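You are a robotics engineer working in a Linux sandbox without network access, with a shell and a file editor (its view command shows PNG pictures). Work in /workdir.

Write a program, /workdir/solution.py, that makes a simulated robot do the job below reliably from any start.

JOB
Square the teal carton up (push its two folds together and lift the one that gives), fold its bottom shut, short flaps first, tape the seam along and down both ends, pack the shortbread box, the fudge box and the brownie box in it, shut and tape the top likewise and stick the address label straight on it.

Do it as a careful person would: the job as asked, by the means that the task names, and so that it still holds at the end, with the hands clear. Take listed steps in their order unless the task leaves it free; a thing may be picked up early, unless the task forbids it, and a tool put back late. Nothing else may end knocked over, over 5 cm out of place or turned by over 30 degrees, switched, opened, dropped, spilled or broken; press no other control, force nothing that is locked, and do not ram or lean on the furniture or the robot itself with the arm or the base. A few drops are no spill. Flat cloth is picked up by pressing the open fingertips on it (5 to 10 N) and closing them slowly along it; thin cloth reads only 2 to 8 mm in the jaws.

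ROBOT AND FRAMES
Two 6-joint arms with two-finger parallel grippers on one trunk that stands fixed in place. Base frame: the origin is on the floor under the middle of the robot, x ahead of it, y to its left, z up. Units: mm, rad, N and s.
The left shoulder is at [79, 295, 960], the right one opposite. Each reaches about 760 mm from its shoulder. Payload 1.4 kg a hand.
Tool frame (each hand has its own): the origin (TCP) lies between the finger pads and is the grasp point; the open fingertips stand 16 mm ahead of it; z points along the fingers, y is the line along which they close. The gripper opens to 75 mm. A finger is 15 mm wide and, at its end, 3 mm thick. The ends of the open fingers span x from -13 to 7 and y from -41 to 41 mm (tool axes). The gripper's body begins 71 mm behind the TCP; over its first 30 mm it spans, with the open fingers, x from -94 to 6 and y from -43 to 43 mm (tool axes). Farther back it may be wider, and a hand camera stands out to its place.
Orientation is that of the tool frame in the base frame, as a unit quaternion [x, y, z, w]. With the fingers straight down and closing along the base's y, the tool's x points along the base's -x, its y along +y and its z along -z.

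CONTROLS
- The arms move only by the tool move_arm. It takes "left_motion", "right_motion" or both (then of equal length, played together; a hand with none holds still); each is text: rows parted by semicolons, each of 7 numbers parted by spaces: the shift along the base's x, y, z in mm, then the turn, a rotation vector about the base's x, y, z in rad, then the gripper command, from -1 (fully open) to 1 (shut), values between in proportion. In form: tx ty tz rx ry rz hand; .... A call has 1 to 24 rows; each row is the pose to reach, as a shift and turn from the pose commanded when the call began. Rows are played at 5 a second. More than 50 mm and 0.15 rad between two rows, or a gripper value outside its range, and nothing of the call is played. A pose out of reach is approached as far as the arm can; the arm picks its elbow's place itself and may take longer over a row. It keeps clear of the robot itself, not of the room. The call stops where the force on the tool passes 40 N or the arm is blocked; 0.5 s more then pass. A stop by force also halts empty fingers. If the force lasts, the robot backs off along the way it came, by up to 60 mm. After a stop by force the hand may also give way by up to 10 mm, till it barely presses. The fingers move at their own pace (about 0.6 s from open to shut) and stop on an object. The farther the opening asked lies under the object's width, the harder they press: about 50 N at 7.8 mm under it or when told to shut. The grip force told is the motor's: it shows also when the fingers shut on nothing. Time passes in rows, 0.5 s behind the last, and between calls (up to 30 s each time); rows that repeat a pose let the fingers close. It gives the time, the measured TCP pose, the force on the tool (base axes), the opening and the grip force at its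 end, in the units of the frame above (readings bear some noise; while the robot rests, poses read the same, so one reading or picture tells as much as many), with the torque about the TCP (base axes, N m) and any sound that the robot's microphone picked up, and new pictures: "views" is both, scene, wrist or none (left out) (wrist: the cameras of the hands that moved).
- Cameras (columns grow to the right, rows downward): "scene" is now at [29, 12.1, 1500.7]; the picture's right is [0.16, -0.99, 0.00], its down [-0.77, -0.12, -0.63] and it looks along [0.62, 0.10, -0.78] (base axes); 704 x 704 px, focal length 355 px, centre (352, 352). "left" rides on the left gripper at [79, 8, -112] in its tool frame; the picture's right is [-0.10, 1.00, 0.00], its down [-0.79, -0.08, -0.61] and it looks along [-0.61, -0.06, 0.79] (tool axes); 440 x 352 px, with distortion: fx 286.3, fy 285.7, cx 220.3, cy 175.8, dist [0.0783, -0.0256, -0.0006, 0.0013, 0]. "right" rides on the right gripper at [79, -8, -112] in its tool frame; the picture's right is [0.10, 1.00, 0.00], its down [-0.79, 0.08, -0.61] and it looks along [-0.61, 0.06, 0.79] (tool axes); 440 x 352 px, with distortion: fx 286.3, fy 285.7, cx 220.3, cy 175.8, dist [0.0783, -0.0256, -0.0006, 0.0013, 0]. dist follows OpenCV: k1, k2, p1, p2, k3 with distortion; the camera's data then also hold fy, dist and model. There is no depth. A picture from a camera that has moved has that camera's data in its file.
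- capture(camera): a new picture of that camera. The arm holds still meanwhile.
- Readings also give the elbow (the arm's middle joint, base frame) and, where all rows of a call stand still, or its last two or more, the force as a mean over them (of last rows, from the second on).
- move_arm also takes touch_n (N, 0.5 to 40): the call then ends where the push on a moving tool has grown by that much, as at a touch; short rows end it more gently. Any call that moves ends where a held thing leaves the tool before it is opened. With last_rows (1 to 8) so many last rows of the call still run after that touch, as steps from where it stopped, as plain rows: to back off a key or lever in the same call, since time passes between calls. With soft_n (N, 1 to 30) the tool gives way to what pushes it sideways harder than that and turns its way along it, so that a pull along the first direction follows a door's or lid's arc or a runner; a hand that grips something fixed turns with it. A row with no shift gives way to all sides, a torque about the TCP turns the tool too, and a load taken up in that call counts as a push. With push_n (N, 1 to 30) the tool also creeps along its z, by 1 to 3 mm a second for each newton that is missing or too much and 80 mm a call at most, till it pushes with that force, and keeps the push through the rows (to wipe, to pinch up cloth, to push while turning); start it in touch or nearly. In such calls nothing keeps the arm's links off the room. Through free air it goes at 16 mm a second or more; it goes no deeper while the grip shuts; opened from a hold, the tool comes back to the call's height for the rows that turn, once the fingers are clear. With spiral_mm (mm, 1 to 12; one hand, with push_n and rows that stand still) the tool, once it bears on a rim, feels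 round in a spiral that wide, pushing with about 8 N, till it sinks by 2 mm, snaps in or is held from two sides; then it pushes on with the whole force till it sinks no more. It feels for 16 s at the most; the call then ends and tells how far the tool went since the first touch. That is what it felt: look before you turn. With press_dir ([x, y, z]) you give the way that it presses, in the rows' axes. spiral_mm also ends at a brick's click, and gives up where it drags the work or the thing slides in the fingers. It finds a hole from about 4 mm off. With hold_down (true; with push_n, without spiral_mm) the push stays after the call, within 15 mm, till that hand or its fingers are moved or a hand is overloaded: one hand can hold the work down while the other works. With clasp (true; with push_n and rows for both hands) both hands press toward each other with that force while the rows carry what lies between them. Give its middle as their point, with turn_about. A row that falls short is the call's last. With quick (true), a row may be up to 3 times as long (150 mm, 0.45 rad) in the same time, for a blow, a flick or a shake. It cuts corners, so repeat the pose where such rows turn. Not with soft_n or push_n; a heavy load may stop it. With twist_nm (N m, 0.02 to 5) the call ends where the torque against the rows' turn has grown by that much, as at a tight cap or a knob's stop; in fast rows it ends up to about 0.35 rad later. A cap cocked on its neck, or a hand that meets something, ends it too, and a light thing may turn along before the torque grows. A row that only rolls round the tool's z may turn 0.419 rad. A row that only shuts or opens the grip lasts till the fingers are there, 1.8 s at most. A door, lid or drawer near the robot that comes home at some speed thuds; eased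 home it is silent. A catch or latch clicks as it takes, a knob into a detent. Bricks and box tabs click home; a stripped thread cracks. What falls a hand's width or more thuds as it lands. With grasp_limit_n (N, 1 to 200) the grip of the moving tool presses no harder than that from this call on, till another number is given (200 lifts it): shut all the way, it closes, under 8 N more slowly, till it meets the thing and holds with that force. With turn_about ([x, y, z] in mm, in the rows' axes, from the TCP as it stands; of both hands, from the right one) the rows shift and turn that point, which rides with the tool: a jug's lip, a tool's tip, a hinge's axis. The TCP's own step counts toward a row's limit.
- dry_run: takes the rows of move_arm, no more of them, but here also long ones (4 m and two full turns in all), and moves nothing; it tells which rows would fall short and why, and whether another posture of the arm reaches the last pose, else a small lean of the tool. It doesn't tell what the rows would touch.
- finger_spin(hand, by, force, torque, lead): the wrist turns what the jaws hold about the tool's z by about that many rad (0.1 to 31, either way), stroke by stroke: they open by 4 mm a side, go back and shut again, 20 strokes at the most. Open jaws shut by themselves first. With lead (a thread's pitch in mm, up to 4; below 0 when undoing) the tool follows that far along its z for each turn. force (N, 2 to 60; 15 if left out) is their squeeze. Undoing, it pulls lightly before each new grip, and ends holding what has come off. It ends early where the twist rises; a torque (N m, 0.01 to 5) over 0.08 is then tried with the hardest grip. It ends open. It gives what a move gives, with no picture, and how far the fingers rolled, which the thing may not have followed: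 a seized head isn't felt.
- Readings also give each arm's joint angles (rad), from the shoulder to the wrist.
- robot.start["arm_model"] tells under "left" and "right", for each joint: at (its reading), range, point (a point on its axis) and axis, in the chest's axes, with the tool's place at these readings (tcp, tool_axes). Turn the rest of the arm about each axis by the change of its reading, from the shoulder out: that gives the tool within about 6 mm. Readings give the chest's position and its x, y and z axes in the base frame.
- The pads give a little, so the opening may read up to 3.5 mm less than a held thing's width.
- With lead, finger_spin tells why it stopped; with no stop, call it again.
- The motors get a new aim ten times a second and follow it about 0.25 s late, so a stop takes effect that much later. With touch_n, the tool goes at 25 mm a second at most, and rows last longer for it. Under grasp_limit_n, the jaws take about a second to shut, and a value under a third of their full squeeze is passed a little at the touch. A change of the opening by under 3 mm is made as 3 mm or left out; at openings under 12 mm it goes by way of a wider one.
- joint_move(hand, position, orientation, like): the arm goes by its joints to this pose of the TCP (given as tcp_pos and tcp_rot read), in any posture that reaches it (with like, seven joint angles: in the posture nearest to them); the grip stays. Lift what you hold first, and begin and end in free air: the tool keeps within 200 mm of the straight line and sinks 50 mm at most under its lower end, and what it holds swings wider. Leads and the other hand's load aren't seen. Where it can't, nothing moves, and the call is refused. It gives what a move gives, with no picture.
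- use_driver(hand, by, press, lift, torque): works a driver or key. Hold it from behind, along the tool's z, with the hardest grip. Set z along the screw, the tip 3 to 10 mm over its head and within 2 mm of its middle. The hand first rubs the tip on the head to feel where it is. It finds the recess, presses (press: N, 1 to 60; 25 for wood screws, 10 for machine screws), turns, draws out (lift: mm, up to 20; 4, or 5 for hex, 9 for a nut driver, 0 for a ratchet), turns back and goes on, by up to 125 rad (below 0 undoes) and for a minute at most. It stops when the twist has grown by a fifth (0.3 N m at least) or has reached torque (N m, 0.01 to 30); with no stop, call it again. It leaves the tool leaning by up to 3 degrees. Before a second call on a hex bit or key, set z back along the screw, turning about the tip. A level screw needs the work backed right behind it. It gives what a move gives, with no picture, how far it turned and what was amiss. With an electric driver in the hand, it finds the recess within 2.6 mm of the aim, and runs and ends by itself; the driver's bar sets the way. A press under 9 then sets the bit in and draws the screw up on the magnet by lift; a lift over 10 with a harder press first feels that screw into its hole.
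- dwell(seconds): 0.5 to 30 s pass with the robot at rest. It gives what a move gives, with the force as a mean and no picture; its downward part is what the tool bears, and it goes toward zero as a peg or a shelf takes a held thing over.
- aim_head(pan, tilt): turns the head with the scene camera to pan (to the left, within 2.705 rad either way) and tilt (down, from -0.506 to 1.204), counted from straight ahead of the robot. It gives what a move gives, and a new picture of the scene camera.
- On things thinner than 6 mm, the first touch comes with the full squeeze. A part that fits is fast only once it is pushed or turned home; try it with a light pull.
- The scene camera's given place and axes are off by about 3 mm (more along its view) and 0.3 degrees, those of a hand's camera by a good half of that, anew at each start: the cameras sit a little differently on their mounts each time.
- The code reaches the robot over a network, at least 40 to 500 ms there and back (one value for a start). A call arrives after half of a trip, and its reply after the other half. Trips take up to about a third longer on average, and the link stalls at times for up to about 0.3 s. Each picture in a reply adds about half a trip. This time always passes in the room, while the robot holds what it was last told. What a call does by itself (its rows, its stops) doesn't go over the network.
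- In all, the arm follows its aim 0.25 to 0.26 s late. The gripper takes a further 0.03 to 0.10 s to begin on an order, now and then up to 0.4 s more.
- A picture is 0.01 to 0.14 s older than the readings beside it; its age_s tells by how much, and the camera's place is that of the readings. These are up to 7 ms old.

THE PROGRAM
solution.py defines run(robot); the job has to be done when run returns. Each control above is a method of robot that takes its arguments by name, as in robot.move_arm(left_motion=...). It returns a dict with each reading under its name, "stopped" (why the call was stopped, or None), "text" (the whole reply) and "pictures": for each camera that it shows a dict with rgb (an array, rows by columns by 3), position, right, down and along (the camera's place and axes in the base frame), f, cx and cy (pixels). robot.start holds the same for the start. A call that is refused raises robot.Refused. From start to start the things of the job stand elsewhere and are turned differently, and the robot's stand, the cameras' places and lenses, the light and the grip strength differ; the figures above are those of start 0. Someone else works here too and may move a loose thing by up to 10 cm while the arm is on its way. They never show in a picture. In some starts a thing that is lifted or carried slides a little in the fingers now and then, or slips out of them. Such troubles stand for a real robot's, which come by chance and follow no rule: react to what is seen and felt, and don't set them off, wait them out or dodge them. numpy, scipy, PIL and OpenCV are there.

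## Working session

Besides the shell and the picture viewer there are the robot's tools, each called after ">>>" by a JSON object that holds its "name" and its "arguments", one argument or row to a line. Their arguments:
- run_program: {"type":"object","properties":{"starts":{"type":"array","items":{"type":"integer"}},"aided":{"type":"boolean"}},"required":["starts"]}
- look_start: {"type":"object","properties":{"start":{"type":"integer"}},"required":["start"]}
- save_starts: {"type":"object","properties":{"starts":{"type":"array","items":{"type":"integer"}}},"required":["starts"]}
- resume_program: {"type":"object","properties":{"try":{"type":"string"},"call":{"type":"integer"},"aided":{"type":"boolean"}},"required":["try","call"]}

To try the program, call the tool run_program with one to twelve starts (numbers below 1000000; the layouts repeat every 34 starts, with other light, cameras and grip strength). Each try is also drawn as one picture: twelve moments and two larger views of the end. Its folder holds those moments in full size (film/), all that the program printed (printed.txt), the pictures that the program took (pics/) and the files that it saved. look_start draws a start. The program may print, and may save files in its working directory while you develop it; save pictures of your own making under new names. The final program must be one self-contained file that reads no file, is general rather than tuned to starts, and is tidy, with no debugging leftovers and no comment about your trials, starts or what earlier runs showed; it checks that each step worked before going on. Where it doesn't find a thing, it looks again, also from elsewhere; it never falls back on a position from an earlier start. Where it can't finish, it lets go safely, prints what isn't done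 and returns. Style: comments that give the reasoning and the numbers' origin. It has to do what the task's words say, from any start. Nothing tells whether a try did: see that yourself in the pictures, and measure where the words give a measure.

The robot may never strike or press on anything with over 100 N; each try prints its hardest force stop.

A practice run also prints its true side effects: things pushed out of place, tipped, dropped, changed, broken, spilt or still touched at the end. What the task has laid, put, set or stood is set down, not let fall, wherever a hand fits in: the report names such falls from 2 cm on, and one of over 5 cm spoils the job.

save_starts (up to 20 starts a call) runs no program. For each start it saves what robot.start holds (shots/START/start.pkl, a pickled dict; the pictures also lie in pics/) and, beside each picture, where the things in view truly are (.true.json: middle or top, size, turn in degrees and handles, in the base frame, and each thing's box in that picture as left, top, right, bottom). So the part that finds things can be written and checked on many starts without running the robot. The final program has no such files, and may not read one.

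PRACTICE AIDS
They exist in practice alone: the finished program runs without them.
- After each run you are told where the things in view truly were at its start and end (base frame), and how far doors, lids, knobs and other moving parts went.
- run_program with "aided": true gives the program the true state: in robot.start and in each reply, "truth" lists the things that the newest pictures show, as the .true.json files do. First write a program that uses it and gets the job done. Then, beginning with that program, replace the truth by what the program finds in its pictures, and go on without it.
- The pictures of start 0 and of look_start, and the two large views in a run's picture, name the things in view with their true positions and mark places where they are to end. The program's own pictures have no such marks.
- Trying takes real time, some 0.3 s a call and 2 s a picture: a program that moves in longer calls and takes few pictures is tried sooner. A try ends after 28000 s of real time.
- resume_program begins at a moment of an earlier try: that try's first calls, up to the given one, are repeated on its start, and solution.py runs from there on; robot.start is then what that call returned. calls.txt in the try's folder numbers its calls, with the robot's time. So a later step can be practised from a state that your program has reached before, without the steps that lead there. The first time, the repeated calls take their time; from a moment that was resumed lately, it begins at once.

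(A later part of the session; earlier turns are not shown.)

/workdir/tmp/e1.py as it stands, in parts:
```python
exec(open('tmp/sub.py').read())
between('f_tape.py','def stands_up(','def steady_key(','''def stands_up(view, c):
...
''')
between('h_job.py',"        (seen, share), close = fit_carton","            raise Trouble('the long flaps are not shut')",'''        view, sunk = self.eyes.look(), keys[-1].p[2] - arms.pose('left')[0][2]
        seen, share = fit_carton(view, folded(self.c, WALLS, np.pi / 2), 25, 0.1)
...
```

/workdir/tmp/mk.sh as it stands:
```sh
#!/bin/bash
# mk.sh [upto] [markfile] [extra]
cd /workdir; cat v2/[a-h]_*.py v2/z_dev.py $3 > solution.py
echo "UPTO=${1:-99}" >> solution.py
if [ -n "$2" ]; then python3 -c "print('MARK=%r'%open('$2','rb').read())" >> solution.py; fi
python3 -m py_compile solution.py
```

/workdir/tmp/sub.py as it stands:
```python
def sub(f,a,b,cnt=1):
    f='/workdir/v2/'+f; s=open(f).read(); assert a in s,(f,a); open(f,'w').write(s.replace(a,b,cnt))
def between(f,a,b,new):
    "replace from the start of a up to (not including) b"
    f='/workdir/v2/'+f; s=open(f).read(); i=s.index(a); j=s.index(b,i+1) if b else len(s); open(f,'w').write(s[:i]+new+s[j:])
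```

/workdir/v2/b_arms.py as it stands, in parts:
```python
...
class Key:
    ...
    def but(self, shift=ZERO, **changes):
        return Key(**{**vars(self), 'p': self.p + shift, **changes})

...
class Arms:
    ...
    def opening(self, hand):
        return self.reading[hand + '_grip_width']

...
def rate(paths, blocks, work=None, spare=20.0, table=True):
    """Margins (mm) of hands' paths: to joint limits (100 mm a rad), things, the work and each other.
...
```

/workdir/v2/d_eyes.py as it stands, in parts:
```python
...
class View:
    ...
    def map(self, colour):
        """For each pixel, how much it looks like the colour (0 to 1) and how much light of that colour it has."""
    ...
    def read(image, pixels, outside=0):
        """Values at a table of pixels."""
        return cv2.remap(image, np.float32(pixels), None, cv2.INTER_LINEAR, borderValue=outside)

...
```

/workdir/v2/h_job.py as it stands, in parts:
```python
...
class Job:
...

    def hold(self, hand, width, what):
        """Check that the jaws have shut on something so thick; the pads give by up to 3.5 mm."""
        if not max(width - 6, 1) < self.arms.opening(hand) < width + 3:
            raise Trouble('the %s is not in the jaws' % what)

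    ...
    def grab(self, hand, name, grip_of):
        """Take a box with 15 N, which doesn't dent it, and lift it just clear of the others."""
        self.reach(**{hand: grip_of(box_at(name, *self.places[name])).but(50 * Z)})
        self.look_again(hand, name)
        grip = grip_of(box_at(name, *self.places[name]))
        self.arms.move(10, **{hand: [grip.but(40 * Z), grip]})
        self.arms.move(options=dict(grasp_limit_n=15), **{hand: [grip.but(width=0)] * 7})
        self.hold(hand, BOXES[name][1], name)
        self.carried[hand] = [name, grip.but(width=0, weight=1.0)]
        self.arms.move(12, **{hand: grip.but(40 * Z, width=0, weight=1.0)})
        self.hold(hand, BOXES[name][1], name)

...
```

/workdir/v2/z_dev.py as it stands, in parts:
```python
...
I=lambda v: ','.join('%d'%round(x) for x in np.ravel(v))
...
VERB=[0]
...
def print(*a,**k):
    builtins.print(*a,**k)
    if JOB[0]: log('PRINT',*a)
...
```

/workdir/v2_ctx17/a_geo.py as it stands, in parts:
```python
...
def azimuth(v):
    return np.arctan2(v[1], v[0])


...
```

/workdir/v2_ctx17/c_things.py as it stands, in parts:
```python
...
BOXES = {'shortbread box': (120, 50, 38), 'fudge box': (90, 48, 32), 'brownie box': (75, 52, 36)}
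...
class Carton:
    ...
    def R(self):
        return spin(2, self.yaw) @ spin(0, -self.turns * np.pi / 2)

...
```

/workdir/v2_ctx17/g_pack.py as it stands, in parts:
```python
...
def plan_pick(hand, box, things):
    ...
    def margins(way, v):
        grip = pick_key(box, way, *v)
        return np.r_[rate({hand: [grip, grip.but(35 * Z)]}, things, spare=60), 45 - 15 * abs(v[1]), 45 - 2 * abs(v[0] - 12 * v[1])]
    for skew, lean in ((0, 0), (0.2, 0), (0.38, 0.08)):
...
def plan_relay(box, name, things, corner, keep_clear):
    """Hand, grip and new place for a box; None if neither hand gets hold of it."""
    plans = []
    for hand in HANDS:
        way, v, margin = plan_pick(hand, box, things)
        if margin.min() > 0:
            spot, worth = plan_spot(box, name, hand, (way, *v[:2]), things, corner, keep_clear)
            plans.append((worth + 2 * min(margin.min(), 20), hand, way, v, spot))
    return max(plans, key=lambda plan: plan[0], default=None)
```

```bash
cd /workdir; cat v2/z_dev.py; cat tmp/sweep.py | head -80
```

```text
import pickle,traceback,builtins
np.set_printoptions(precision=2,suppress=True,linewidth=170)
I=lambda v: ','.join('%d'%round(x) for x in np.ravel(v))
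MARK=None; UPTO=99
LOGF=open('log.txt','a'); JOB=[None]; LOOKED=[]; TRUTH={}
def log(*a): builtins.print('%d'%JOB[0].arms.robot.n,*a,file=LOGF,flush=True)
class Count:
    def __init__(s,r,n=0): s.r=r; s.n=n; s.start=r.start; s.Refused=r.Refused
    def __getattr__(s,k):
        def f(**kw):
            s.n+=1; r=getattr(s.r,k)(**kw); h=[l for l in r['text'].splitlines() if l.startswith('heard')]
            if h and 'rip' not in h[0] or r.get('stopped'): log('   !',r.get('stopped'),*h)
            for l in r['text'].splitlines():
                if 'leant' in l or 'out of reach' in l: log('   !',l[:150])
            if r.get('truth') is not None and k=='capture': TRUTH.clear(); TRUTH.update({t['name']:t for t in r['truth']})
            return r
        return f
CLS={'Key':Key,'Block':Block,'Carton':Carton}
def pack(o):
    if isinstance(o,dict): return {k:pack(v) for k,v in o.items()}
    if isinstance(o,list): return [pack(v) for v in o]
    if type(o).__name__ in CLS: return ('@',type(o).__name__,vars(o))
    return o
def unpack(o):
    if isinstance(o,dict): return {k:unpack(v) for k,v in o.items()}
    if isinstance(o,list): return [unpack(v) for v in o]
    if isinstance(o,tuple) and len(o)==3 and isinstance(o[0],str) and o[0]=='@': x=object.__new__(CLS[o[1]]); x.__dict__.update(o[2]); return x
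    return o
def state(job):
    return pack({'arms':{k:v for k,v in vars(job.arms).items() if k not in('robot','reading')},'job':{k:v for k,v in vars(job).items() if k not in('arms','eyes')},'error':job.eyes.error,'reading':{k:v for k,v in job.arms.reading.items() if k.startswith(('left_','right_'))}})
OPP={'front':'back','back':'front','left':'right','right':'left'}
def true_carton(T,c0):
    out=[]
    for swap in (0,1):
        c=c0.but(); P={}; name=lambda w: OPP[w] if swap else w
        for n,t in T.items():
            w=n.split()
            if not n.startswith('teal carton') or 'centre' not in t: continue
            if n.endswith('flap'): k=(TOP if w[3]=='top' else BOTTOM),name(w[2]); c.flaps[k]=rad(t['now']); P[k]=t['centre']
            elif n.endswith('wall'): c.shear=rad(180-t['now'] if w[2]=='back' else t['now']); P[name(w[2])]=t['centre']
            elif n=='teal carton': P[name('front')]=t['centre']
        def res(v):
            B=c.but(x=v[0],y=v[1],yaw=v[2]).panels()
            return np.r_[np.ravel([B[k].middle[:2]-p[:2] for k,p in P.items()]),0.01*(v[0]-c0.x),0.01*(v[1]-c0.y),3*(v[2]-c0.yaw)]
        r=least_squares(res,[c.x,c.y,c.yaw]); out.append((r.cost+50*abs(r.x[2]-c0.yaw),c.but(x=r.x[0],y=r.x[1],yaw=r.x[2])))
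    return min(out,key=lambda o:o[0])[1]
def true_pose(T,c0):
    c=Carton(0,0,0,0,np.pi/2); P={}
    for n,t in T.items():
        w=n.split()
        if not n.startswith('teal carton') or 'centre' not in t: continue
        if n.endswith('flap'): k=(TOP if w[3]=='top' else BOTTOM),OPP[w[2]]; c.flaps[k]=rad(t['now']); P[k]=t['centre']
        elif n.endswith('wall'): P[OPP[w[2]]]=t['centre']
        elif n=='teal carton': P['back']=t['centre']
    if len(P)<3: return None
    B=c.own_panels(); a=vec([B[k].middle-c.rise/2 for k in P]); b=vec(list(P.values()))
    r,e=Rotation.align_vectors(b-b.mean(0),a-a.mean(0)); R=r.as_matrix()
    return b.mean(0)-R@a.mean(0),R,'%d/%.0f'%(len(P),e)
def tell(c):
    e=upper_end(c); return '%s y%.0f t%d s%.0f f%s'%(I(c.middle[:2]),np.degrees(c.yaw),c.turns,np.degrees(c.shear),I(np.degrees([c.flaps[e if c.turns%2 else BOTTOM,w] for w in WALLS])))
def true_place(name):
    T=TRUTH
    if name in BOXES and name in T: return I([*T[name]['centre'],T[name]['yaw'],T[name].get('tilt',0)])
    if name=='label' and 'address label' in T: t=T['address label']; return I([*t['centre'],t['yaw']+90])
    if name=='tape gun' and 'red tape gun' in T: t=T['red tape gun']; return I([*(vec(t['centre'])+spin(2,rad(t['yaw']))@(GUN_CENTRE-vec(-141,46,0))),t['yaw']])
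def wrapf(owner,name,after=None,before=None):
    f=getattr(owner,name) if owner else globals()[name]
    def g(*a,**k):
        if before: before(*a,**k)
        r=f(*a,**k)
        if after: after(r,*a,**k)
        return r
    setattr(owner,name,g) if owner else globals().__setitem__(name,g)
def looked(v,eyes,cam='scene'):
    LOOKED.append(dict(n=eyes.arms.robot.n,cam=cam,truth=dict(TRUTH),state=pickle.dumps(state(JOB[0])),pic={k:(cv2.imencode('.png',np.asarray(x))[1] if k=='rgb' else x) for k,x in eyes.arms.reading['pictures'][cam].items()}))
    pickle.dump(LOOKED[-1],open('look_%04d.pkl'%LOOKED[-1]['n'],'wb')); LOOKED.clear()
wrapf(Eyes,'look',looked)
wrapf(Eyes,'calibrate',lambda r,e,*a: log('calib',tell(r[0]),'true',tell(true_carton(TRUTH,r[0])),I(100*r[1]),e.error['scene'][:3].round(1),*[np.degrees(e.arms.zero[h]).round(1) for h in HANDS]))
wrapf(None,'fit_carton',lambda r,v,c,span,turn: log('  carton',span,'%.2f'%r[1],tell(r[0]),'true',tell(true_carton(TRUTH,r[0]))))
wrapf(None,'fit',lambda r,v,m,around,span,turn: span in(20,30,40) and log('  fit',v.camera,span,I([*r[0][:2],np.degrees(r[0][2])]),'%.2f %.2f'%(r[1],v.coverage(m(*r[0])))))
placed=lambda name: name in JOB[0].places and I([*JOB[0].places[name][:2],np.degrees(JOB[0].places[name][2])])
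wrapf(Job,'locate',lambda r,j,name: log('locate',name,placed(name),'true',true_place(name)))
wrapf(Job,'look_again',lambda r,j,h,name,*a: log('again',h,name,placed(name),'true',true_place(name)))
wrapf(Job,'hold',before=lambda j,h,w,what: log('  hold',what,j.arms.opening(h)))
wrapf(Job,'see_label',lambda r,j: log('label',I([*r.middle[:2],np.degrees(azimuth(r.R[:,0]))]),'carton',tell(j.c),'true',true_place('label')))
wrapf(None,'taped',lambda r,v,c: log('taped',r,*[I([100*v.amount('teal',[lid(c)+tape_axes(c)@vec(x+dx,y,0) for dx in (-15,0,15) for y in ys]) for ys in ((-8,0,8),(-52,-44,44,52))]) for x in (-80,0,80)]))
wrapf(None,'stands_up',lambda r,v,c: log('  stands %.2f'%r))
wrapf(Job,'run_tape',lambda r,j: log('strip good',r))
wrapf(Roller,'go',lambda r,s,x,z,p,*a,**k: log('  roll %d,%d,%d'%(x,z,np.degrees(p)),I(s.place()),*[l[6:] for l in s.arms.reading['text'].splitlines() if l.startswith('heard')]))
for nm in 'slide_flat draw_nearer relay pry_flap swing lay_down stand_upright stand centre bend fold_short pivot_gun take_gun put_back shut_long run_tape pack_box take_label let_go'.split():
    if hasattr(Job,nm): wrapf(Job,nm,before=lambda j,*a,nm=nm: log(nm.upper(),*[x for x in a if isinstance(x,str)]))
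for nm,pick in dict(plan_pry=lambda r:I(r[1]),plan_swing=lambda r:(I(np.degrees(r[0][:5])),r[1],I(r[2])),plan_pivot=lambda r:I(r[1]),plan_bend=lambda r:(r[0],I(r[2])),plan_short=lambda r:I(r[1]),plan_lay_down=lambda r:I(r[1]),plan_upright=lambda r:(r[0],I(r[2]),r[3]),plan_steady=lambda r:I(r[1]),plan_rake=lambda r:(r[0],r[1],I(r[2])),plan_pack=lambda r:(r[0],I(r[2])),plan_label=lambda r:(r[0],I(r[2])),plan_relay=lambda r:r and (int(r[0]),r[1],r[2],r[3].round(2).tolist(),I(r[4].middle))).items():
    wrapf(None,nm,lambda r,*a,nm=nm,pick=pick,**k: log('  ',nm,pick(r)))
VERB=[0]
wrapf(Job,'run_tape',before=lambda j: log('  seam tip',I(j.arms.pose('left')[0]-j.arms.goal['left'].p),j.arms.opening('left'),j.arms.goal['left'].width))
def moved(r,arms,*a,**k):
    if VERB[0]:
        for h in HANDS:
            if h in k: g=arms.goal[h]; p,R=arms.pose(h); log('     ',h,'goal',I(g.p),'miss',I(p-g.p),I(np.degrees(to_vector(R@g.R.T))),'F',I(g.force),'w',arms.opening(h))
        if VERB[0]>1:
            JOB[0].eyes.look(); P=true_pose(TRUTH,JOB[0].c)
            log('        true',P and (I(P[0]),'yaw %d roll %d turn %d'%tuple(np.degrees([azimuth(P[1][:,0]),np.arcsin(P[1][2,0]),np.arctan2(-P[1][2,1],P[1][2,2])])),P[2],[I((arms.pose(h)[0]-P[0])@P[1]) for h in HANDS]))
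wrapf(Arms,'move',moved)
wrapf(Job,'see_tumbled',lambda r,j,*a,**k: log('tumbled',tell(j.c)))
wrapf(Job,'draw_nearer',lambda *a:VERB.__setitem__(0,0),lambda *a:VERB.__setitem__(0,1))
wrapf(Job,'stand_upright',lambda *a:VERB.__setitem__(0,0),lambda *a:VERB.__setitem__(0,2))
wrapf(Job,'lay_down',lambda *a:VERB.__setitem__(0,0),lambda *a:VERB.__setitem__(0,2))
wrapf(Job,'let_go',before=lambda *a:VERB.__setitem__(0,0))
wrapf(None,'short_state',lambda r,c,h,tip: log('     ',h[0],I([np.degrees(r[0]),r[1]]),I(JOB[0].arms.goal[h].force)))
def print(*a,**k):
    builtins.print(*a,**k)
    if JOB[0]: log('PRINT',*a)
def run(robot):
    first=0
    if MARK is None: job=Job(Count(robot))
    else:
        n,first,st=pickle.loads(MARK); st=unpack(st); r=Count(robot,n); r.start={**st['reading'],**robot.start}
        job=Job(r); job.arms.__dict__.update(st['arms']); job.__dict__.update(st['job']); job.eyes.error=st['error']
    JOB[0]=job; done=[]
    try:
        if 'prelude' in globals(): prelude(job)
        for i,(name,step) in enumerate(job.steps()):
            if first<=i<UPTO:
                log('=====',i,name,job.arms.reading.get('clock')); step(); done.append('%d:%d'%(i+1,job.arms.robot.n))
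                pickle.dump((job.arms.robot.n,i+1,state(job)),open('mark_%d.pkl'%(i+1),'wb'))
    except Exception as e:
        print('TROUBLE',repr(e),[(f.name,f.lineno) for f in traceback.extract_tb(e.__traceback__) if f.name not in('g','<lambda>','run','attempt')])
    print(*done)
    job.arms.robot.aim_head(pan=0,tilt=-0.5)
"""planning-only run of the Job on the layouts: perfect arms, believed = true"""
import sys,traceback
exec(open('/workdir/tmp/lib2.py').read())
class Fake:
    def __init__(s,n):
        s.start=pickle.load(open(f'/workdir/shots/{n}/start.pkl','rb')); s.t=0
        s.P={h:(vec(s.start[h+'_tcp_pos']),Rotation.from_quat(s.start[h+'_tcp_rot']).as_matrix(),-1) for h in SIDE}
    def rep(s):
        r={'stopped':None,'text':'heard rip'}
        for h,(p,R,g) in s.P.items():
            q,_=inverse(h,p+16*R[:,2],R); k=SIDE[h]
            if s.arms and s.arms.pending.get(h) is not None: q=s.arms.pending[h]
            r.update({h+'_tcp_pos':p,h+'_tcp_rot':Rotation.from_matrix(R).as_quat(),h+'_grip_width':37.5*(1-g),h+'_joint angles':[-k*q[0],q[1],0,q[2],q[3],k*q[4]+np.pi/2,-k*q[5]]})
        return r
    arms=None
    def move_arm(s,**kw):
        for h in SIDE:
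            if h+'_motion' in kw:
                rows=kw[h+'_motion'].split(';'); v=vec([float(x) for x in rows[-1].split()]); p,R,g=s.P[h]; s.P[h]=(p+v[:3],from_vector(v[3:6])@R,v[6])
        s.t+=0.8+len(rows)/5
        return s.rep()
    def __getattr__(s,k): return lambda **kw:s.rep()
_play=Arms.play
def play(s,rows,o): s.pending={**getattr(s,'pending',{}),**{h:solve(h,[r[-1][3]])[0][0] for h,r in rows.items()}}; s.robot.arms=s; _play(s,rows,o)
Arms.play=play
LOG=[]
def spy(name,pick):
    f=globals()[name]
    def g(*a,**k):
        r=f(*a,**k); m=pick(r,a)
        if m is not None: LOG.append((name[5:9],m))
        return r
    globals()[name]=g
mn=lambda m:int(np.min(m))
spy('plan_pry',lambda r,a:mn(r[1])); spy('plan_swing',lambda r,a:mn(r[2])); spy('plan_bend',lambda r,a:mn(r[2])); spy('plan_short',lambda r,a:mn(r[1])); spy('plan_lay_down',lambda r,a:mn(r[1])); spy('plan_upright',lambda r,a:r[0][0]+str(mn(r[2]))+' '+I(r[3]*(1,57,100))); spy('plan_steady',lambda r,a:mn(r[1]))
spy('plan_rake',lambda r,a:'%d,%d'%(mn(r[2]),57*r[1][0])); spy('plan_pack',lambda r,a:mn(r[2])); spy('plan_press',lambda r,a:mn(r[2])); spy('plan_label',lambda r,a:mn(r[2])); spy('plan_pivot',lambda r,a:mn(r[1]))
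spy('plan_relay',lambda r,a:r and '%s%s>%s:%d'%(a[1][0],r[1][0].upper(),I(r[4].middle[:2]),r[0]))
class Dry(Job):
    def setup(s,n):
        C,B=layout(n); T=LAY[n]; s.edge=T['swirl lollipop']['centre'][0]-158+6; s.c=C; yn=T['swirl lollipop']['centre'][1]-463; yn=yn-60*(yn%50!=45)
        s.true={k:vec(*B[k].middle[:2],azimuth(B[k].R[:,0])) for k in BOXES}; t=T['address label']; s.true['label']=vec(*t['centre'][:2],rad(t['yaw']+90))
        rng=np.random.default_rng(n); s.true['tape gun']=vec(s.edge+220,min(yn-373+rng.uniform(-15,15),C.y-365),rad(5+rng.uniform(-12,12))); s.places['tray']=vec(s.edge+220,yn+463,0); s.yn=yn
    def find_flat(s): travel(s.arms,[UNKNOWN],**REST)
    def calibrate(s,v,blocks,near):
        for h in HANDS:
            for k in calibration_keys(h,s.c,blocks,near) if FULL else []: s.reach(blocks,**{h:k})
    def locate(s,name):
        p=s.places.pop(name,None); p=s.true[name] if p is None else p
        s.park(blocks=[UNKNOWN])
        if FULL: s.look_at(*p[:2],LOOKS[name][2],200+1.2*LOOKS[name][3])
        s.places[name]=p
    def see_tumbled(s,*st):
        s.park(blocks=[b for c in st for b in c.blocks()]); s.look_at(*st[0].middle[:2],110,380,[vec(29,12,1500)],[b for c in st for b in c.blocks()]); s.see_carton()
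    def look_again(s,*a): pass
    def carton_unmoved(s): pass
    def hold(s,*a): pass
    def see_label(s): s.see_carton(); return label_place(s.c)
    def see_carton(s,*st):
        st=st or [s.c]; s.park(blocks=[b for c in st for b in c.blocks()]); s.c=st[0]
    def pry_flap(s):
        keys=plan_pry(s.c,s.things())[0]; s.reach(**{h:k[0] for h,k in keys.items()}); s.arms.move(**{h:k[1:] for h,k in keys.items()}); s.c=with_flap(s.c,RAISED); s.see_carton()
    def attempt(s,step,*a,**k): return step(*a)
Eyes.look=lambda s,c='scene':None
stands_up=lambda *a:0; taped=lambda *a:True; find=lambda *a:[]; fit_carton=lambda v,c,*a:(c,1)
args=sys.argv[1:]; FULL='full' in args; upto=int(([a[2:] for a in args if a.startswith('to')]+[99])[0])
for n in [int(a) for a in args if a.isdigit()]:
    LOG.clear(); job=Dry(Fake(n)); job.setup(n); t=time.time(); end='ok'
    try:
        for i,(name,step) in enumerate(job.steps()[:upto]): step(); LOG.append(('|',''))
    except Trouble as e: end='FAIL %s %s'%(e,[(f.name,f.lineno) for f in traceback.extract_tb(e.__traceback__)][1:-1])
    print(n,'e%d y%d'%(job.edge,job.yn),I(job.station[:2]),' '.join('%s%s'%(a if a!='rela' else '',b) for a,b in LOG if a=='|' or not isinstance(b,int) or b<12 or a=='pres'),end,'%ds/%ds'%(job.arms.robot.t,time.time()-t),flush=True)
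```

```bash
cd /workdir; cat > /tmp/e.py <<'EOF'
exec(open('tmp/sub.py').read())
sub('h_job.py','''    def hold(self, hand, width, what):
        """Check that the jaws have shut on something so thick; the pads give by up to 3.5 mm."""
        if not max(width - 6, 1) < self.arms.opening(hand) < width + 3:''','''    def hold(self, hand, width, what, askew=0):
        """Check that the jaws have shut on something so thick; the pads give by up to 3.5 mm."""
        if not max(width - 6, 1) < self.arms.opening(hand) < width + 3 + askew:''')
sub('h_job.py','''        self.hold(hand, BOXES[name][1], name)
        self.carried[hand]''','''        self.hold(hand, BOXES[name][1], name, askew=6)  # while it rubs on the table, it may not turn square into the jaws
        self.carried[hand]''')
sub('g_pack.py','''[grip, grip.but(35 * Z)]}, things, spare=60)''','''[grip, grip.but(50 * Z)]}, things, spare=60)''')
sub('g_pack.py','''        if margin.min() > 0:
            spot''','''        if margin.min() > 7:
            spot''')
s=open('v2/z_dev.py').read()
import re
s=re.sub(r"wrapf\(Job,'(draw_nearer|stand_upright|lay_down)',lambda \*a:VERB.*\n","",s)
s=s.replace("lambda j,h,w,what: log","lambda j,h,w,what,**k: log")
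open('v2/z_dev.py','w').write(s)
EOF
python3 /tmp/e.py; grep -n "VERB" v2/z_dev.py; grep -h 'hold brownie' runs/106_start{36,67,69,71}/log.txt | head -30
export OMP_NUM_THREADS=1; (timeout 500 python3 tmp/sweep.py to2 0 1 2 3 4 5 6 7 8 9 10 11 12 13 14 15 16 > /tmp/s1.txt &) ; timeout 500 python3 tmp/sweep.py to2 17 18 19 20 21 22 23 24 25 26 27 28 29 30 31 32 33 > /tmp/s2.txt; sleep 5; cat /tmp/s1.txt /tmp/s2.txt
```

```text
95:VERB=[0]
98:    if VERB[0]:
101:        if VERB[0]>1:
106:wrapf(Job,'let_go',before=lambda *a:VERB.__setitem__(0,0))
114   hold brownie box 55.9
136   hold brownie box 52.3
137   hold brownie box 52.3
140   hold brownie box 52.0
424   hold brownie box 51.2
425   hold brownie box 51.2
427   hold brownie box 51.2
92   hold brownie box 55.8
106   hold brownie box 57.0
121   hold brownie box 54.9
122   hold brownie box 51.6
124   hold brownie box 51.3
465   hold brownie box 51.0
466   hold brownie box 51.0
468   hold brownie box 51.0
486   hold brownie box 51.0
487   hold brownie box 51.0
489   hold brownie box 51.0
121   hold brownie box 56.3
131   hold brownie box 56.7
141   hold brownie box 52.3
142   hold brownie box 52.3
144   hold brownie box 52.1
527   hold brownie box 51.0
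528   hold brownie box 51.0
530   hold brownie box 51.0
537   hold brownie box 51.0
538   hold brownie box 51.0
539   hold brownie box 51.0
128   hold brownie box 55.9
0 e346 y-55 491,-130 | pres39 | ok 34s/18sTraceback (most recent call last):
  File "/workdir/tmp/sweep.py", line 69, in <module>
    for i,(name,step) in enumerate(job.steps()[:upto]): step(); LOG.append(('|',''))
                                                        ~~~~^^
  File "<string>", line 2178, in make_room
  File "<string>", line 2146, in clear_away
  File "/workdir/tmp/sweep.py", line 62, in attempt
    def attempt(s,step,*a,**k): return step(*a)
                                       ~~~~^^^^
  File "<string>", line 2146, in <lambda>
  File "<string>", line 2128, in relay
  File "<string>", line 2116, in grab
TypeError: Dry.hold() got an unexpected keyword argument 'askew'
```

```bash
cd /workdir; sed -i 's/def hold(s,\*a): pass/def hold(s,*a,**k): pass/' tmp/sweep.py
export OMP_NUM_THREADS=1; timeout 560 python3 tmp/sweep.py to2 1 2 3 4 5 6 7 8 9 10 11 12 13 14 15 16 > /tmp/s1.txt 2>&1 & timeout 560 python3 tmp/sweep.py to2 17 18 19 20 21 22 23 24 25 26 27 28 29 30 31 32 33 > /tmp/s2.txt 2>&1; wait; cat /tmp/s1.txt /tmp/s2.txt
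```

```text
1 e296 y-155 475,-135 | sR>336,-478:0 pres39 rake19,2 rake23,0 rake26,0 rake29,0 rake29,0 rake29,0 rake29,-1 rake29,-1 bR>336,142:3 | ok 231s/27s
2 e246 y-55 475,-135 | bL>286,161:21 pres39 sL>286,41:73 | ok 95s/24s
3 e196 y-205 452,-187 | swin-1 fR>256,-535:66 rake20,0 rake29,0 rake29,0 rake29,0 rake29,0 rake29,0 rake14,28 bR>376,45:35 pres39 sL>256,25:75 | ok 241s/32s
4 e246 y-55 475,-130 | bR>286,-370:59 pres39 | ok 64s/20s
5 e346 y-205 491,-135 | fR>386,-499:48 pres39 rake18,2 rake22,0 rake26,0 rake29,0 rake29,0 rake29,0 rake29,0 rake29,0 bL>386,161:-68 | ok 229s/25s
6 e296 y-155 475,-135 | sL>356,143:70 pres39 rake22,0 rake26,0 rake29,0 rake29,0 rake29,0 rake29,0 rake29,0 rake29,0 rake24,-1 bR>336,-437:47 | ok 244s/33s
7 e296 y-205 475,-135 | sL>356,96:79 pres39 fR>476,96:49 rake22,0 rake28,0 rake29,0 rake29,0 rake29,0 rake29,0 rake29,0 rake29,0 rake27,0 bR>336,-524:45 | ok 275s/32s
8 e346 y-155 491,-135 | fR>386,-503:49 pres39 sL>426,117:63 rake17,8 rake21,3 rake26,0 rake29,0 rake29,0 rake29,0 rake29,0 rake29,0 rake29,0 rake29,0 bL>546,97:-5 | ok 281s/32s
9 e196 y-105 452,-176 | swin10 rake20,0 rake29,0 rake29,0 rake29,0 rake29,0 rake29,-1 rake15,19 bR>256,184:52 pres39 sR>256,24:87 | ok 214s/29s
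10 e296 y-155 475,-135 | swin-3 bR>336,-447:54 pres39 sL>356,93:69 | ok 86s/22s
11 e196 y-55 452,-176 | swin10 rake22,2 bL>436,104:71 pres39 | ok 85s/21s
12 e346 y-205 491,-190 | swin-10 sL>406,41:3 pres39 rake20,1 bR>386,-539:38 | ok 108s/21s
13 e196 y-205 452,-187 | swin-1 fR>256,-550:79 rake20,0 rake29,0 rake29,0 rake29,0 rake29,0 rake29,0 rake14,28 bR>256,10:52 pres39 | ok 207s/29s
14 e246 y-155 475,-135 | swin11 pres39 fR>286,-440:78 rake21,0 rake29,0 rake29,0 rake29,0 rake29,0 rake29,0 rake29,0 bR>406,80:43 | ok 206s/28s
15 e346 y-155 491,-135 | fR>386,-505:50 pres39 sL>426,115:65 rake18,3 bR>546,95:12 | ok 127s/23s
16 e246 y-155 475,-156 | swin-13 fL>326,129:70 rake29,0 rake29,0 rake29,0 rake29,0 rake29,0 rake29,0 rake29,0 rake15,-28 bL>426,89:35 pres39 | ok 233s/29s
17 e246 y-105 475,-135 | swin0 bR>286,-390:67 pres39 fR>386,110:69 | ok 92s/23s
18 e246 y-105 475,-135 | bR>386,71:59 pres39 | ok 60s/22s
19 e296 y-55 475,-130 | fL>456,150:47 rake18,9 rake21,1 rake26,0 rake29,0 rake29,0 rake29,-1 rake29,-1 bR>336,-450:26 | ok 209s/30s
20 e196 y-105 452,-181 | bR>256,-425:63 pres39 | ok 59s/21s
21 e196 y-105 452,-181 | bR>256,-410:66 pres39 | ok 61s/24s
22 e246 y-155 475,-135 | bR>286,-409:74 pres39 fL>286,-9:78 | ok 90s/24s
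23 e346 y-205 491,-135 | sL>406,101:76 fR>386,-539:29 pres39 rake18,0 rake22,0 rake26,-1 rake29,0 rake29,0 rake29,0 rake29,0 rake29,0 rake29,0 bR>386,-459:-78 | ok 270s/26s
24 e296 y-55 475,-133 | rake24,0 rake28,0 rake29,0 rake29,0 rake29,0 rake29,0 rake29,0 rake29,-1 rake17,18 bL>436,147:53 | ok 201s/28s
25 e246 y-155 475,-135 | swin11 pres39 rake21,0 rake29,0 rake29,0 rake29,0 rake29,0 rake29,0 rake29,0 bR>286,-443:47 | ok 178s/24s
26 e246 y-5 475,-130 | bL>286,-330:18 pres39 | ok 73s/19s
27 e296 y-155 475,-135 | pres39 sR>376,118:79 fL>496,118:20 rake22,0 rake26,0 rake29,0 rake29,0 rake29,0 rake29,0 rake29,0 rake29,0 rake24,-1 bR>336,-482:36 | ok 264s/33s
28 e246 y-105 475,-135 | swin-14 bR>286,-448:59 pres39 | ok 62s/20s
29 e196 y-105 452,-181 | bR>256,-431:57 pres45 | ok 64s/21s
30 e346 y-55 491,-135 | pres39 rake5,-27 bL>406,124:33 | ok 82s/21s
31 e296 y-205 475,-135 | pres39 sL>356,90:77 fR>336,-490:76 rake26,0 rake29,0 rake29,0 rake29,0 rake29,0 rake29,0 rake29,0 rake29,0 rake21,-16 bL>476,90:23 | ok 260s/29s
32 e296 y-155 475,-135 | pres39 rake21,0 rake26,0 rake29,0 rake29,0 rake29,0 rake29,0 rake29,-1 bR>336,-483:36 | ok 182s/25s
33 e196 y-5 452,-170 | swin9 rake23,-4 rake29,0 rake29,0 rake29,0 rake29,-1 rake29,0 rake16,24 rake6,32 pres39 | ok 187s/26s
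```

```bash
cd /workdir; cat > /tmp/t.py <<'EOF'
import sys
sys.argv=['x','to2','1']
src=open('/workdir/tmp/sweep.py').read()
a,b=src.split("args=sys.argv[1:]")
exec(a)
_pp=plan_pick
def plan_pick(hand,box,things):
    r=_pp(hand,box,things); print(hand,I(box.middle),I([np.degrees(azimuth(box.R[:,0]))]),r[0],r[1].round(2),I(r[2])); return r
exec("args=sys.argv[1:]"+b)
EOF
OMP_NUM_THREADS=1 python3 /tmp/t.py
```

```text
left 458,19,759 18 -1 [-4.44 -0.7   0.    0.  ] 93,18,53,125,34,37
right 458,19,759 18 -1 [-4.44 -0.7   0.    0.  ] 126,18,53,125,34,37
left 663,-52,758 94 -1 [ 6.45  0.7   0.23 -0.08] -34,-32,14,125,34,41
right 663,-52,758 94 -1 [ 1.19 -0.87 -0.38 -0.08] -4,0,27,125,32,22
left 623,-52,758 94 1 [-6.5  -0.87  0.38 -0.08] 26,-12,27,125,32,37
right 623,-52,758 94 -1 [-9.47 -0.87 -0.38  0.07] 16,3,27,125,32,43
left 583,-52,758 94 1 [-3.67 -0.8   0.38  0.08] 34,2,38,125,33,33
right 583,-52,758 94 -1 [-11.32  -0.7   -0.38   0.08] 31,4,54,125,35,39
left 543,-52,758 94 1 [ 0.13 -0.6   0.38  0.02] 39,1,68,125,36,30
right 543,-52,758 94 -1 [-8.89 -0.44 -0.27 -0.  ] 34,1,84,125,38,38
left 503,-52,758 94 1 [-0.74 -0.5   0.38  0.01] 54,1,81,125,38,35
right 503,-52,758 94 -1 [ 0.18 -0.15 -0.02 -0.  ] 24,2,91,125,43,41
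left 463,-52,758 94 -1 [-4.67  0.06 -0.38 -0.01] 18,4,87,125,44,34
right 463,-52,758 94 -1 [-4.51  0.    0.38  0.01] 39,4,92,125,45,36
left 423,-52,758 94 1 [ 4.03 -0.2   0.38  0.01] 42,3,90,125,42,32
right 423,-52,758 94 1 [ 4.03 -0.05  0.38  0.01] 41,4,92,125,44,36
left 383,-52,758 94 1 [ 0.72 -0.2   0.18 -0.08] 70,6,85,125,42,39
right 383,-52,758 94 -1 [-3.53 -0.    0.18 -0.08] 72,7,88,125,45,38
left 343,-52,758 94 1 [ 0.18 -0.09  0.38 -0.07] 57,7,88,125,44,43
right 343,-52,758 94 -1 [-2.24 -0.    0.38 -0.08] 81,7,88,125,45,41
1 e296 y-155 475,-135 | sR>336,-478:0 pres39 rake19,2 rake23,0 rake26,0 rake29,0 rake29,0 rake29,0 rake29,-1 rake29,-1 bR>336,142:3 | ok 231s/25s
```

```bash
cd /workdir; cat > /tmp/e.py <<'EOF'
exec(open('tmp/sub.py').read())
sub('g_pack.py','''        return np.r_[rate({hand: [grip, grip.but(50 * Z)]}, things, spare=60), 45 - 15 * abs(v[1]), 45 - 2 * abs(v[0] - 12 * v[1])]''','''        room = rate({hand: [grip, grip.but(50 * Z)]}, things, spare=60) - (7, 0, 0, 0)  # a second look may put the box farther off
        return np.r_[room, 45 - 15 * abs(v[1]), 45 - 2 * abs(v[0] - 12 * v[1])]''')
sub('g_pack.py','margin.min() > 7:','margin.min() > 0:')
EOF
python3 /tmp/e.py
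export OMP_NUM_THREADS=1; timeout 200 python3 tmp/sweep.py to2 1 3 5 6 7 8 > /tmp/s1.txt 2>&1 & timeout 200 python3 tmp/sweep.py to2 9 12 16 23 30 33 > /tmp/s2.txt 2>&1; wait; cat /tmp/s1.txt /tmp/s2.txt; tmp/mk.sh
```

```text
1 e296 y-155 475,-135 | sR>336,-478:0 pres39 rake19,2 bR>336,182:-4 | ok 108s/22s
3 e196 y-205 452,-187 | swin-1 fR>256,-535:66 bR>376,65:34 pres39 sL>256,25:79 | ok 125s/25s
5 e346 y-205 491,-135 | fR>386,-499:48 pres39 rake18,2 bR>386,181:-1 | ok 112s/16s
6 e296 y-155 475,-135 | sL>356,143:70 pres39 bR>336,-497:19 | ok 91s/19s
7 e296 y-205 475,-135 | sL>356,96:79 pres39 fR>476,96:49 bR>336,-524:23 | ok 121s/23s
8 e346 y-155 491,-135 | fR>386,-503:49 pres39 sL>426,117:63 rake17,8 bR>546,137:-42 | ok 130s/22s
9 e196 y-105 452,-176 | swin10 bR>256,184:46 pres39 sR>256,24:87 | ok 89s/23s
12 e346 y-205 491,-190 | swin-10 sL>406,41:3 pres39 rake20,1 bR>386,-539:38 | ok 108s/22s
16 e246 y-155 475,-156 | swin-13 fL>306,129:72 bR>426,89:27 pres39 | ok 98s/21s
23 e346 y-205 491,-135 | sL>406,101:76 fR>386,-539:29 pres39 rake18,0 rake22,0 rake26,-1 bR>526,101:-11 | ok 173s/22s
30 e346 y-55 491,-135 | pres39 rake5,-27 bL>406,124:23 | ok 82s/18s
33 e196 y-5 452,-170 | swin9 bR>516,-510:54 pres39 | ok 61s/18s
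```

```bash
cd /workdir; ls runs/106_start94 | grep -v look_ ; head -c 1500 runs/106_start94/calls.txt; ls runs/106_start94/pics | head -8; cat runs/106_start94/pics/$(ls runs/106_start94/pics | grep json | sed -n 5p) | head -c 900; cat v2/a_geo.py | head -40
```

```text
calls.txt
film
film.png
log.txt
mark_1.pkl
mark_10.pkl
mark_11.pkl
mark_2.pkl
mark_3.pkl
mark_4.pkl
mark_5.pkl
mark_6.pkl
mark_7.pkl
mark_8.pkl
mark_9.pkl
pics
printed.txt
solution.py
1 1.3 s aim_head
2 4.7 s move_arm
3 4.8 s capture
4 11.5 s move_arm
5 11.6 s capture
6 16.8 s move_arm
7 17.0 s capture
8 22.5 s move_arm
9 27.8 s move_arm
10 28.0 s capture
11 33.5 s move_arm
12 36.8 s move_arm
13 37.0 s capture
14 42.6 s move_arm
15 44.8 s move_arm
16 48.9 s move_arm
17 49.1 s capture
18 53.9 s move_arm
19 54.1 s capture
20 59.7 s move_arm
21 63.1 s move_arm
22 63.3 s capture
23 66.1 s move_arm
24 66.2 s capture
25 72.3 s move_arm
26 75.4 s move_arm
27 75.6 s capture
28 78.7 s capture
29 84.5 s move_arm
30 86.8 s move_arm
31 87.0 s capture
32 92.5 s move_arm
33 94.8 s move_arm
34 95.0 s capture
35 100.8 s move_arm
36 103.5 s move_arm
37 103.7 s capture
38 109.3 s move_arm
39 112.0 s move_arm
40 112.2 s capture
41 118.2 s move_arm
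42 118.4 s capture
43 124.3 s move_arm
44 128.0 s move_arm
45 128.1 s capture
46 132.0 s move_arm
47 132.1 s capture
48 135.6 s move_arm
49 135.7 s capture
50 139.4 s move_arm
51 144.9 s move_arm
52 146.8 s move_arm
53 147.0 s capture
54 153.2 s move_arm
55 155.5 s move_arm
56 155.7 s capture
57 161.6 s move_arm
58 163.7 s move_arm
59 163.9 s capture
60 166.6 s move_arm
61 166.8 s capture
62 170.0 s move_arm
63 170.2 s capture
64 174.6 s move_arm
65 179.0 s move_arm
66 179.2 s capture
67 183.8 s move_arm
68 184.0 s capture
69 190.4 s move_arm
70 190.6 s capture
71 197.2 s move_arm
72 202.7 s move_arm
73 205.4 s move_arm
74 205.5 s capture
75 207.8 s move_arm
76 207.9 s capture
77 214.7 s move_arm
78 217.1 s move_arm
79 221.0 s move000_left.json
000_left.png
000_right.json
000_right.png
000_scene.json
000_scene.png
001_scene.json
001_scene.png
{"position": [24.2, -6.9, 1491.6], "right": [-0.099, -0.9951, 0.0], "down": [-0.8368, 0.0832, -0.5412], "along": [0.5385, -0.0536, -0.8409], "f": 347.0, "cx": 352.0, "cy": 352.0, "age_s": 0.125}"""Make up, pack, tape and label the teal carton with two arms.

Units are mm, rad, N and s in the robot's base frame. A hand's pose is the
point midway between its fingertips together with its tool axes.
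"""
import re
from contextlib import suppress

import cv2
import numpy as np
from scipy.optimize import least_squares
from scipy.spatial.distance import cdist
from scipy.spatial.transform import Rotation

X, Y, Z = np.eye(3)
ZERO = np.zeros(3)
rad = np.radians
HANDS = ('left', 'right')
SIDE = {'left': 1, 'right': -1}
TABLE = 740.0  # height of the table top


class Trouble(Exception):
    """A step did not come out as it should."""


# ---------------------------------------------------------------- geometry

def vec(*v):
    return np.array(v if len(v) > 1 else v[0], float)


def norm(v):
    return np.linalg.norm(v, axis=-1)


def unit(v):
    return np.asarray(v, float) / norm(v)[..., None]
```

```bash
cd /workdir; grep -n least_squares v2/[a-i]_*.py; cat v2/[a-i]_*.py > /tmp/final.py; python3 - <<'EOF'
import ast,re,collections
src=open('/tmp/final.py').read(); t=ast.parse(src)
names=collections.Counter(re.findall(r'[A-Za-z_]\w*',re.sub(r'#.*','',src)))
defs=[]
for n in ast.walk(t):
    if isinstance(n,(ast.FunctionDef,ast.ClassDef)): defs.append(n.name)
    if isinstance(n,ast.Name) and isinstance(n.ctx,ast.Store): defs.append(n.id)
    if isinstance(n,ast.Attribute) and isinstance(n.ctx,ast.Store): defs.append(n.attr)
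print(sorted({d for d in defs if names[d]<2 and not d.startswith('__')}))
print(len(src.splitlines()), max(map(len,src.splitlines())))
EOF
```

```text
v2/a_geo.py:11:from scipy.optimize import least_squares
['run']
2698 175
```

>>> {"name": "run_program", "arguments": {
  "starts": [105,114,84,91,111,101,141,47,62,44,64,42],
  "aided": true
}}

```text
start 105: the program ran to its end; ended at 745 s after 268 calls; force stops 0; side effects: none; picture: runs/119_start105/film.png
truly, at the start (base frame, mm): shortbread box middle [281.0, -4.0, 759.0], turned 100.0 degrees; teal carton inside top [330.0, -205.0, 818.0], turned -90.0 degrees; fudge box middle [406.0, -51.0, 756.0], turned -8.0 degrees; brownie box middle [560.0, -170.0, 758.0], turned -90.0 degrees; address label middle [493.0, 45.0, 815.0], turned -90.0 degrees; swirl lollipop middle [348.0, 318.0, 779.0], turned -90.0 degrees; swirl lollipop middle [348.0, 258.0, 779.0], turned -90.0 degrees; teal carton back wall middle [375.0, -355.0, 751.0], turned to 178.0 degrees (shut 90.0, open 0.0); peppermint stick middle [301.0, 258.0, 772.0], turned 0.0 degrees; teal carton back bottom flap middle [286.0, -355.0, 751.0], turned to 0.0 degrees (shut 90.0, open 0.0); gingerbread roof middle [455.0, 324.0, 792.0], turned 0.0 degrees; teal carton front bottom flap middle [286.0, -205.0, 742.0], turned to 0.0 degrees (shut 90.0, open 0.0); teal carton left wall middle [375.0, -175.0, 748.0], turned to 2.0 degrees (shut 90.0, open 0.0); teal carton left bottom flap middle [290.0, -175.0, 748.0], turned to 0.0 degrees (shut 90.0, open 0.0); gingerbread roof middle [455.0, 280.0, 792.0], turned 0.0 degrees; teal carton back top flap middle [464.0, -355.0, 751.0], turned to 0.0 degrees (shut 90.0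, open 0.0)
truly, at the end (base frame, mm): teal carton middle [405.0, -168.0, 742.0], turned -81.0 degrees; shortbread box middle [269.0, 43.0, 759.0], turned 79.0 degrees; brownie box middle [243.0, -547.0, 758.0], turned -160.0 degrees; teal carton left wall middle [400.0, -139.0, 748.0], turned to 2.0 degrees (shut 90.0, open 0.0); teal carton left bottom flap middle [316.0, -152.0, 748.0], turned to 0.0 degrees (shut 90.0, open 0.0); teal carton front bottom flap middle [317.0, -183.0, 742.0], turned to 0.0 degrees (shut 90.0, open 0.0); teal carton back bottom flap middle [342.0, -331.0, 751.0], turned to 0.0 degrees (shut 90.0, open 0.0); teal carton left top flap middle [484.0, -125.0, 748.0], turned to 0.0 degrees (shut 90.0, open 0.0); teal carton front top flap middle [493.0, -154.0, 742.0], turned to 0.0 degrees (shut 90.0, open 0.0); teal carton back wall middle [429.0, -316.0, 751.0], turned to 178.0 degrees (shut 90.0, open 0.0); teal carton back top flap middle [517.0, -302.0, 751.0], turned to 0.0 degrees (shut 90.0, open 0.0); red tape gun middle [353.0, -559.0, 769.0], turned 34.0 degrees; carton leaflet middle [690.0, -231.0, 873.0], turned -90.0 degrees
truly, parts that move: teal carton back wall turns from 90 (shut) to 0 (open) degrees: 178 at the start, 178 to 178 on the way, 178 at the end; teal carton back bottom flap turns from 90 (shut) to 0 (open) degrees: 0 at the start, 0 to 0 on the way, 0 at the end; teal carton front bottom flap turns from 90 (shut) to 0 (open) degrees: 0 at the start, 0 to 0 on the way, 0 at the end; teal carton left wall turns from 90 (shut) to 0 (open) degrees: 2 at the start, 2 to 2 on the way, 2 at the end; teal carton left bottom flap turns from 90 (shut) to 0 (open) degrees: 0 at the start, 0 to 0 on the way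, 0 at the end; teal carton back top flap turns from 90 (shut) to 0 (open) degrees: 0 at the start, 0 to 0 on the way, 0 at the end; teal carton left top flap turns from 90 (shut) to 0 (open) degrees: 0 at the start, 0 to 0 on the way, 0 at the end; teal carton front top flap turns from 90 (shut) to 0 (open) degrees: 0 at the start, 0 to 0 on the way, 0 at the end
trying again: a pose is out of the right arm's reach
trying again: a pose is out of the right arm's reach
trying again: a pose is out of the right arm's reach
trying again: a pose is out of the right arm's reach
TROUBLE Trouble("a pose is out of the right arm's reach") [('square', 2288), ('swing', 2251), ('pry_flap', 2207), ('move', 327), ('rows', 307)]
1:99 2:169

start 114: the program ran to its end; ended at 2310 s after 899 calls; force stops 1, the hardest at 49 N; side effects: none; picture: runs/119_start114/film.png
truly, at the start (base frame, mm): shortbread box middle [413.0, -24.0, 759.0], turned -91.0 degrees; teal carton inside top [450.0, -227.0, 818.0], turned -87.0 degrees; fudge box middle [439.0, 113.0, 756.0], turned -4.0 degrees; brownie box middle [703.0, -229.0, 758.0], turned -94.0 degrees; address label middle [539.0, 20.0, 815.0], turned -102.0 degrees; teal carton left bottom flap middle [408.0, -199.0, 748.0], turned to 0.0 degrees (shut 90.0, open 0.0); teal carton front bottom flap middle [405.0, -229.0, 742.0], turned to 0.0 degrees (shut 90.0, open 0.0); swirl lollipop middle [498.0, 318.0, 779.0], turned -90.0 degrees; peppermint stick middle [451.0, 258.0, 772.0], turned 0.0 degrees; swirl lollipop middle [498.0, 258.0, 779.0], turned -90.0 degrees; teal carton left wall middle [492.0, -194.0, 748.0], turned to 2.0 degrees (shut 90.0, open 0.0); teal carton back bottom flap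 middle [414.0, -379.0, 751.0], turned to 0.0 degrees (shut 90.0, open 0.0); teal carton back wall middle [503.0, -374.0, 751.0], turned to 178.0 degrees (shut 90.0, open 0.0); teal carton left top flap middle [577.0, -189.0, 748.0], turned to 0.0 degrees (shut 90.0, open 0.0); gingerbread roof middle [605.0, 324.0, 792.0], turned 0.0 degrees; teal carton front top flap middle [583.0, -219.0, 742.0], turned to 0.0 degrees (shut 90.0, open 0.0)
truly, at the end (base frame, mm): brownie box middle [529.0, 159.0, 758.0], turned 177.0 degrees; address label middle [535.0, 15.0, 815.0], turned -98.0 degrees; label feeder middle [576.0, 10.0, 777.0], turned -101.0 degrees; peppermint stick middle [452.0, 274.0, 772.0], turned -2.0 degrees; swirl lollipop middle [499.0, 281.0, 779.0], turned -92.0 degrees; teal carton right top flap middle [441.0, -120.0, 877.0], turned to 0.1 degrees (shut 90.0, open 0.0); red-dotted tree biscuit middle [603.0, 210.0, 779.0], turned -3.0 degrees; teal carton right wall middle [441.0, -120.0, 792.0], turned to 89.9 degrees (shut 90.0, open 0.0); green-dotted tree biscuit middle [605.0, 254.0, 783.0], turned -3.0 degrees; biscuit holder middle [561.0, 279.0, 755.0], turned -93.0 degrees; swirl lollipop middle [502.0, 341.0, 779.0], turned -93.0 degrees; teal carton back top flap middle [570.0, -145.0, 881.0], turned to 0.5 degrees (shut 90.0, open 0.0); gingerbread roof middle [607.0, 298.0, 792.0], turned -3.0 degrees; teal carton back wall middle [570.0, -145.0, 792.0], turned to 90.1 degrees (shut 90.0, open 0.0); gingerbread roof middle [608.0, 342.0, 792.0], turned -3.0 degrees; teal carton back bottom flap middle [543.0, -171.0, 742.0], turned to 90.1 degrees (shut 90.0, open 0.0)
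truly, parts that move: teal carton left bottom flap turns from 90 (shut) to 0 (open) degrees: 0 at the start, 0 to 138.8 on the way, 89.8 at the end; teal carton front bottom flap turns from 90 (shut) to 0 (open) degrees: 0 at the start, -9.4 to 90.3 on the way, 90.1 at the end; teal carton left wall turns from 90 (shut) to 0 (open) degrees: 2 at the start, 2 to 135 on the way, 89.9 at the end; teal carton back bottom flap turns from 90 (shut) to 0 (open) degrees: 0 at the start, -45 to 90.3 on the way, 90.1 at the end; teal carton back wall turns from 90 (shut) to 0 (open) degrees: 178 at the start, 45 to 178 on the way, 90.1 at the end; teal carton left top flap turns from 90 (shut) to 0 (open) degrees: 0 at the start, -0.3 to 1.5 on the way, -0.2 at the end; teal carton front top flap turns from 90 (shut) to 0 (open) degrees: 0 at the start, 0 to 2.9 on the way, 0.5 at the end; teal carton back top flap turns from 90 (shut) to 0 (open) degrees: 0 at the start, -12.1 to 1.6 on the way, 0.5 at the end
trying again: the brownie box has moved
trying again: the flap is not in the jaws
trying again: stopped in row 8 (right hand): the force on the tool passed its limit at 49 N (the readings are from after the stop); the commanded pose is now the measured one
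trying again: left hand out of reach, approached as far as the arm can: row 7 (row 7: joint 4 at its end (1 is at the shoulder); short by 11.0 mm and 0.017 rad)
trying again: stopped in row 4 (left hand): the held thing left the tool; the commanded pose is now the measured one
trying again: a pose is out of the right arm's reach
trying again: a pose is out of the right arm's reach
trying again: a pose is out of the right arm's reach
TROUBLE Trouble("a pose is out of the right arm's reach") [('pack', 2630), ('pack_box', 2611), ('grab', 2112), ('reach', 1874), ('travel', 545), ('move', 327), ('rows', 307)]
1:101 2:176 3:394 4:466 5:523 6:556

start 84: the program ran to its end; ended at 1830 s after 696 calls; force stops 0; side effects: oc carton right top is still touched; picture: runs/119_start84/film.png
truly, at the start (base frame, mm): shortbread box middle [311.0, 18.0, 759.0], turned 13.0 degrees; teal carton inside top [392.0, -159.0, 818.0], turned -90.0 degrees; fudge box middle [439.0, 23.0, 756.0], turned 52.0 degrees; brownie box middle [595.0, -134.0, 758.0], turned -91.0 degrees; address label middle [528.0, 56.0, 815.0], turned -87.0 degrees; teal carton front bottom flap middle [348.0, -159.0, 742.0], turned to 0.0 degrees (shut 90.0, open 0.0); swirl lollipop middle [398.0, 368.0, 779.0], turned -90.0 degrees; teal carton left bottom flap middle [352.0, -129.0, 748.0], turned to 0.0 degrees (shut 90.0, open 0.0); teal carton back bottom flap middle [348.0, -309.0, 751.0], turned to 0.0 degrees (shut 90.0, open 0.0); swirl lollipop middle [398.0, 308.0, 779.0], turned -90.0 degrees; teal carton left wall middle [437.0, -129.0, 748.0], turned to 2.0 degrees (shut 90.0, open 0.0); peppermint stick middle [351.0, 308.0, 772.0], turned 0.0 degrees; teal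 carton back wall middle [437.0, -309.0, 751.0], turned to 178.0 degrees (shut 90.0, open 0.0); teal carton left top flap middle [521.0, -129.0, 748.0], turned to 0.0 degrees (shut 90.0, open 0.0); gingerbread roof middle [505.0, 374.0, 792.0], turned 0.0 degrees; teal carton front top flap middle [525.0, -159.0, 742.0], turned to 0.0 degrees (shut 90.0, open 0.0)
truly, at the end (base frame, mm): teal carton middle [441.0, -224.0, 792.0], turned 116.0 degrees; shortbread box middle [538.0, -143.0, 766.0], turned -63.0 degrees; teal carton inside top [510.0, -190.0, 748.0], turned 116.0 degrees; fudge box middle [467.0, -149.0, 763.0], turned 119.0 degrees; brownie box middle [513.0, -244.0, 765.0], turned 115.0 degrees; teal carton right top flap middle [463.0, -95.0, 877.0], turned to 1.4 degrees (shut 90.0, open 0.0); teal carton back top flap middle [580.0, -156.0, 881.0], turned to -0.9 degrees (shut 90.0, open 0.0); teal carton right wall middle [463.0, -94.0, 792.0], turned to 90.1 degrees (shut 90.0, open 0.0); teal carton back wall middle [579.0, -156.0, 792.0], turned to 89.9 degrees (shut 90.0, open 0.0); teal carton front top flap middle [441.0, -224.0, 881.0], turned to -1.0 degrees (shut 90.0, open 0.0); teal carton back bottom flap middle [545.0, -173.0, 742.0], turned to 90.0 degrees (shut 90.0, open 0.0); teal carton left top flap middle [548.0, -267.0, 871.0], turned to 32.6 degrees (shut 90.0, open 0.0); teal carton front bottom flap middle [475.0, -207.0, 742.0], turned to 90.0 degrees (shut 90.0, open 0.0); teal carton left bottom flap middle [541.0, -251.0, 745.0], turned to 89.7 degrees (shut 90.0, open 0.0); teal carton left wall middle [558.0, -286.0, 792.0], turned to 90.1 degrees (shut 90.0, open 0.0); carton leaflet middle [766.0, -159.0, 873.0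], turned -88.0 degrees
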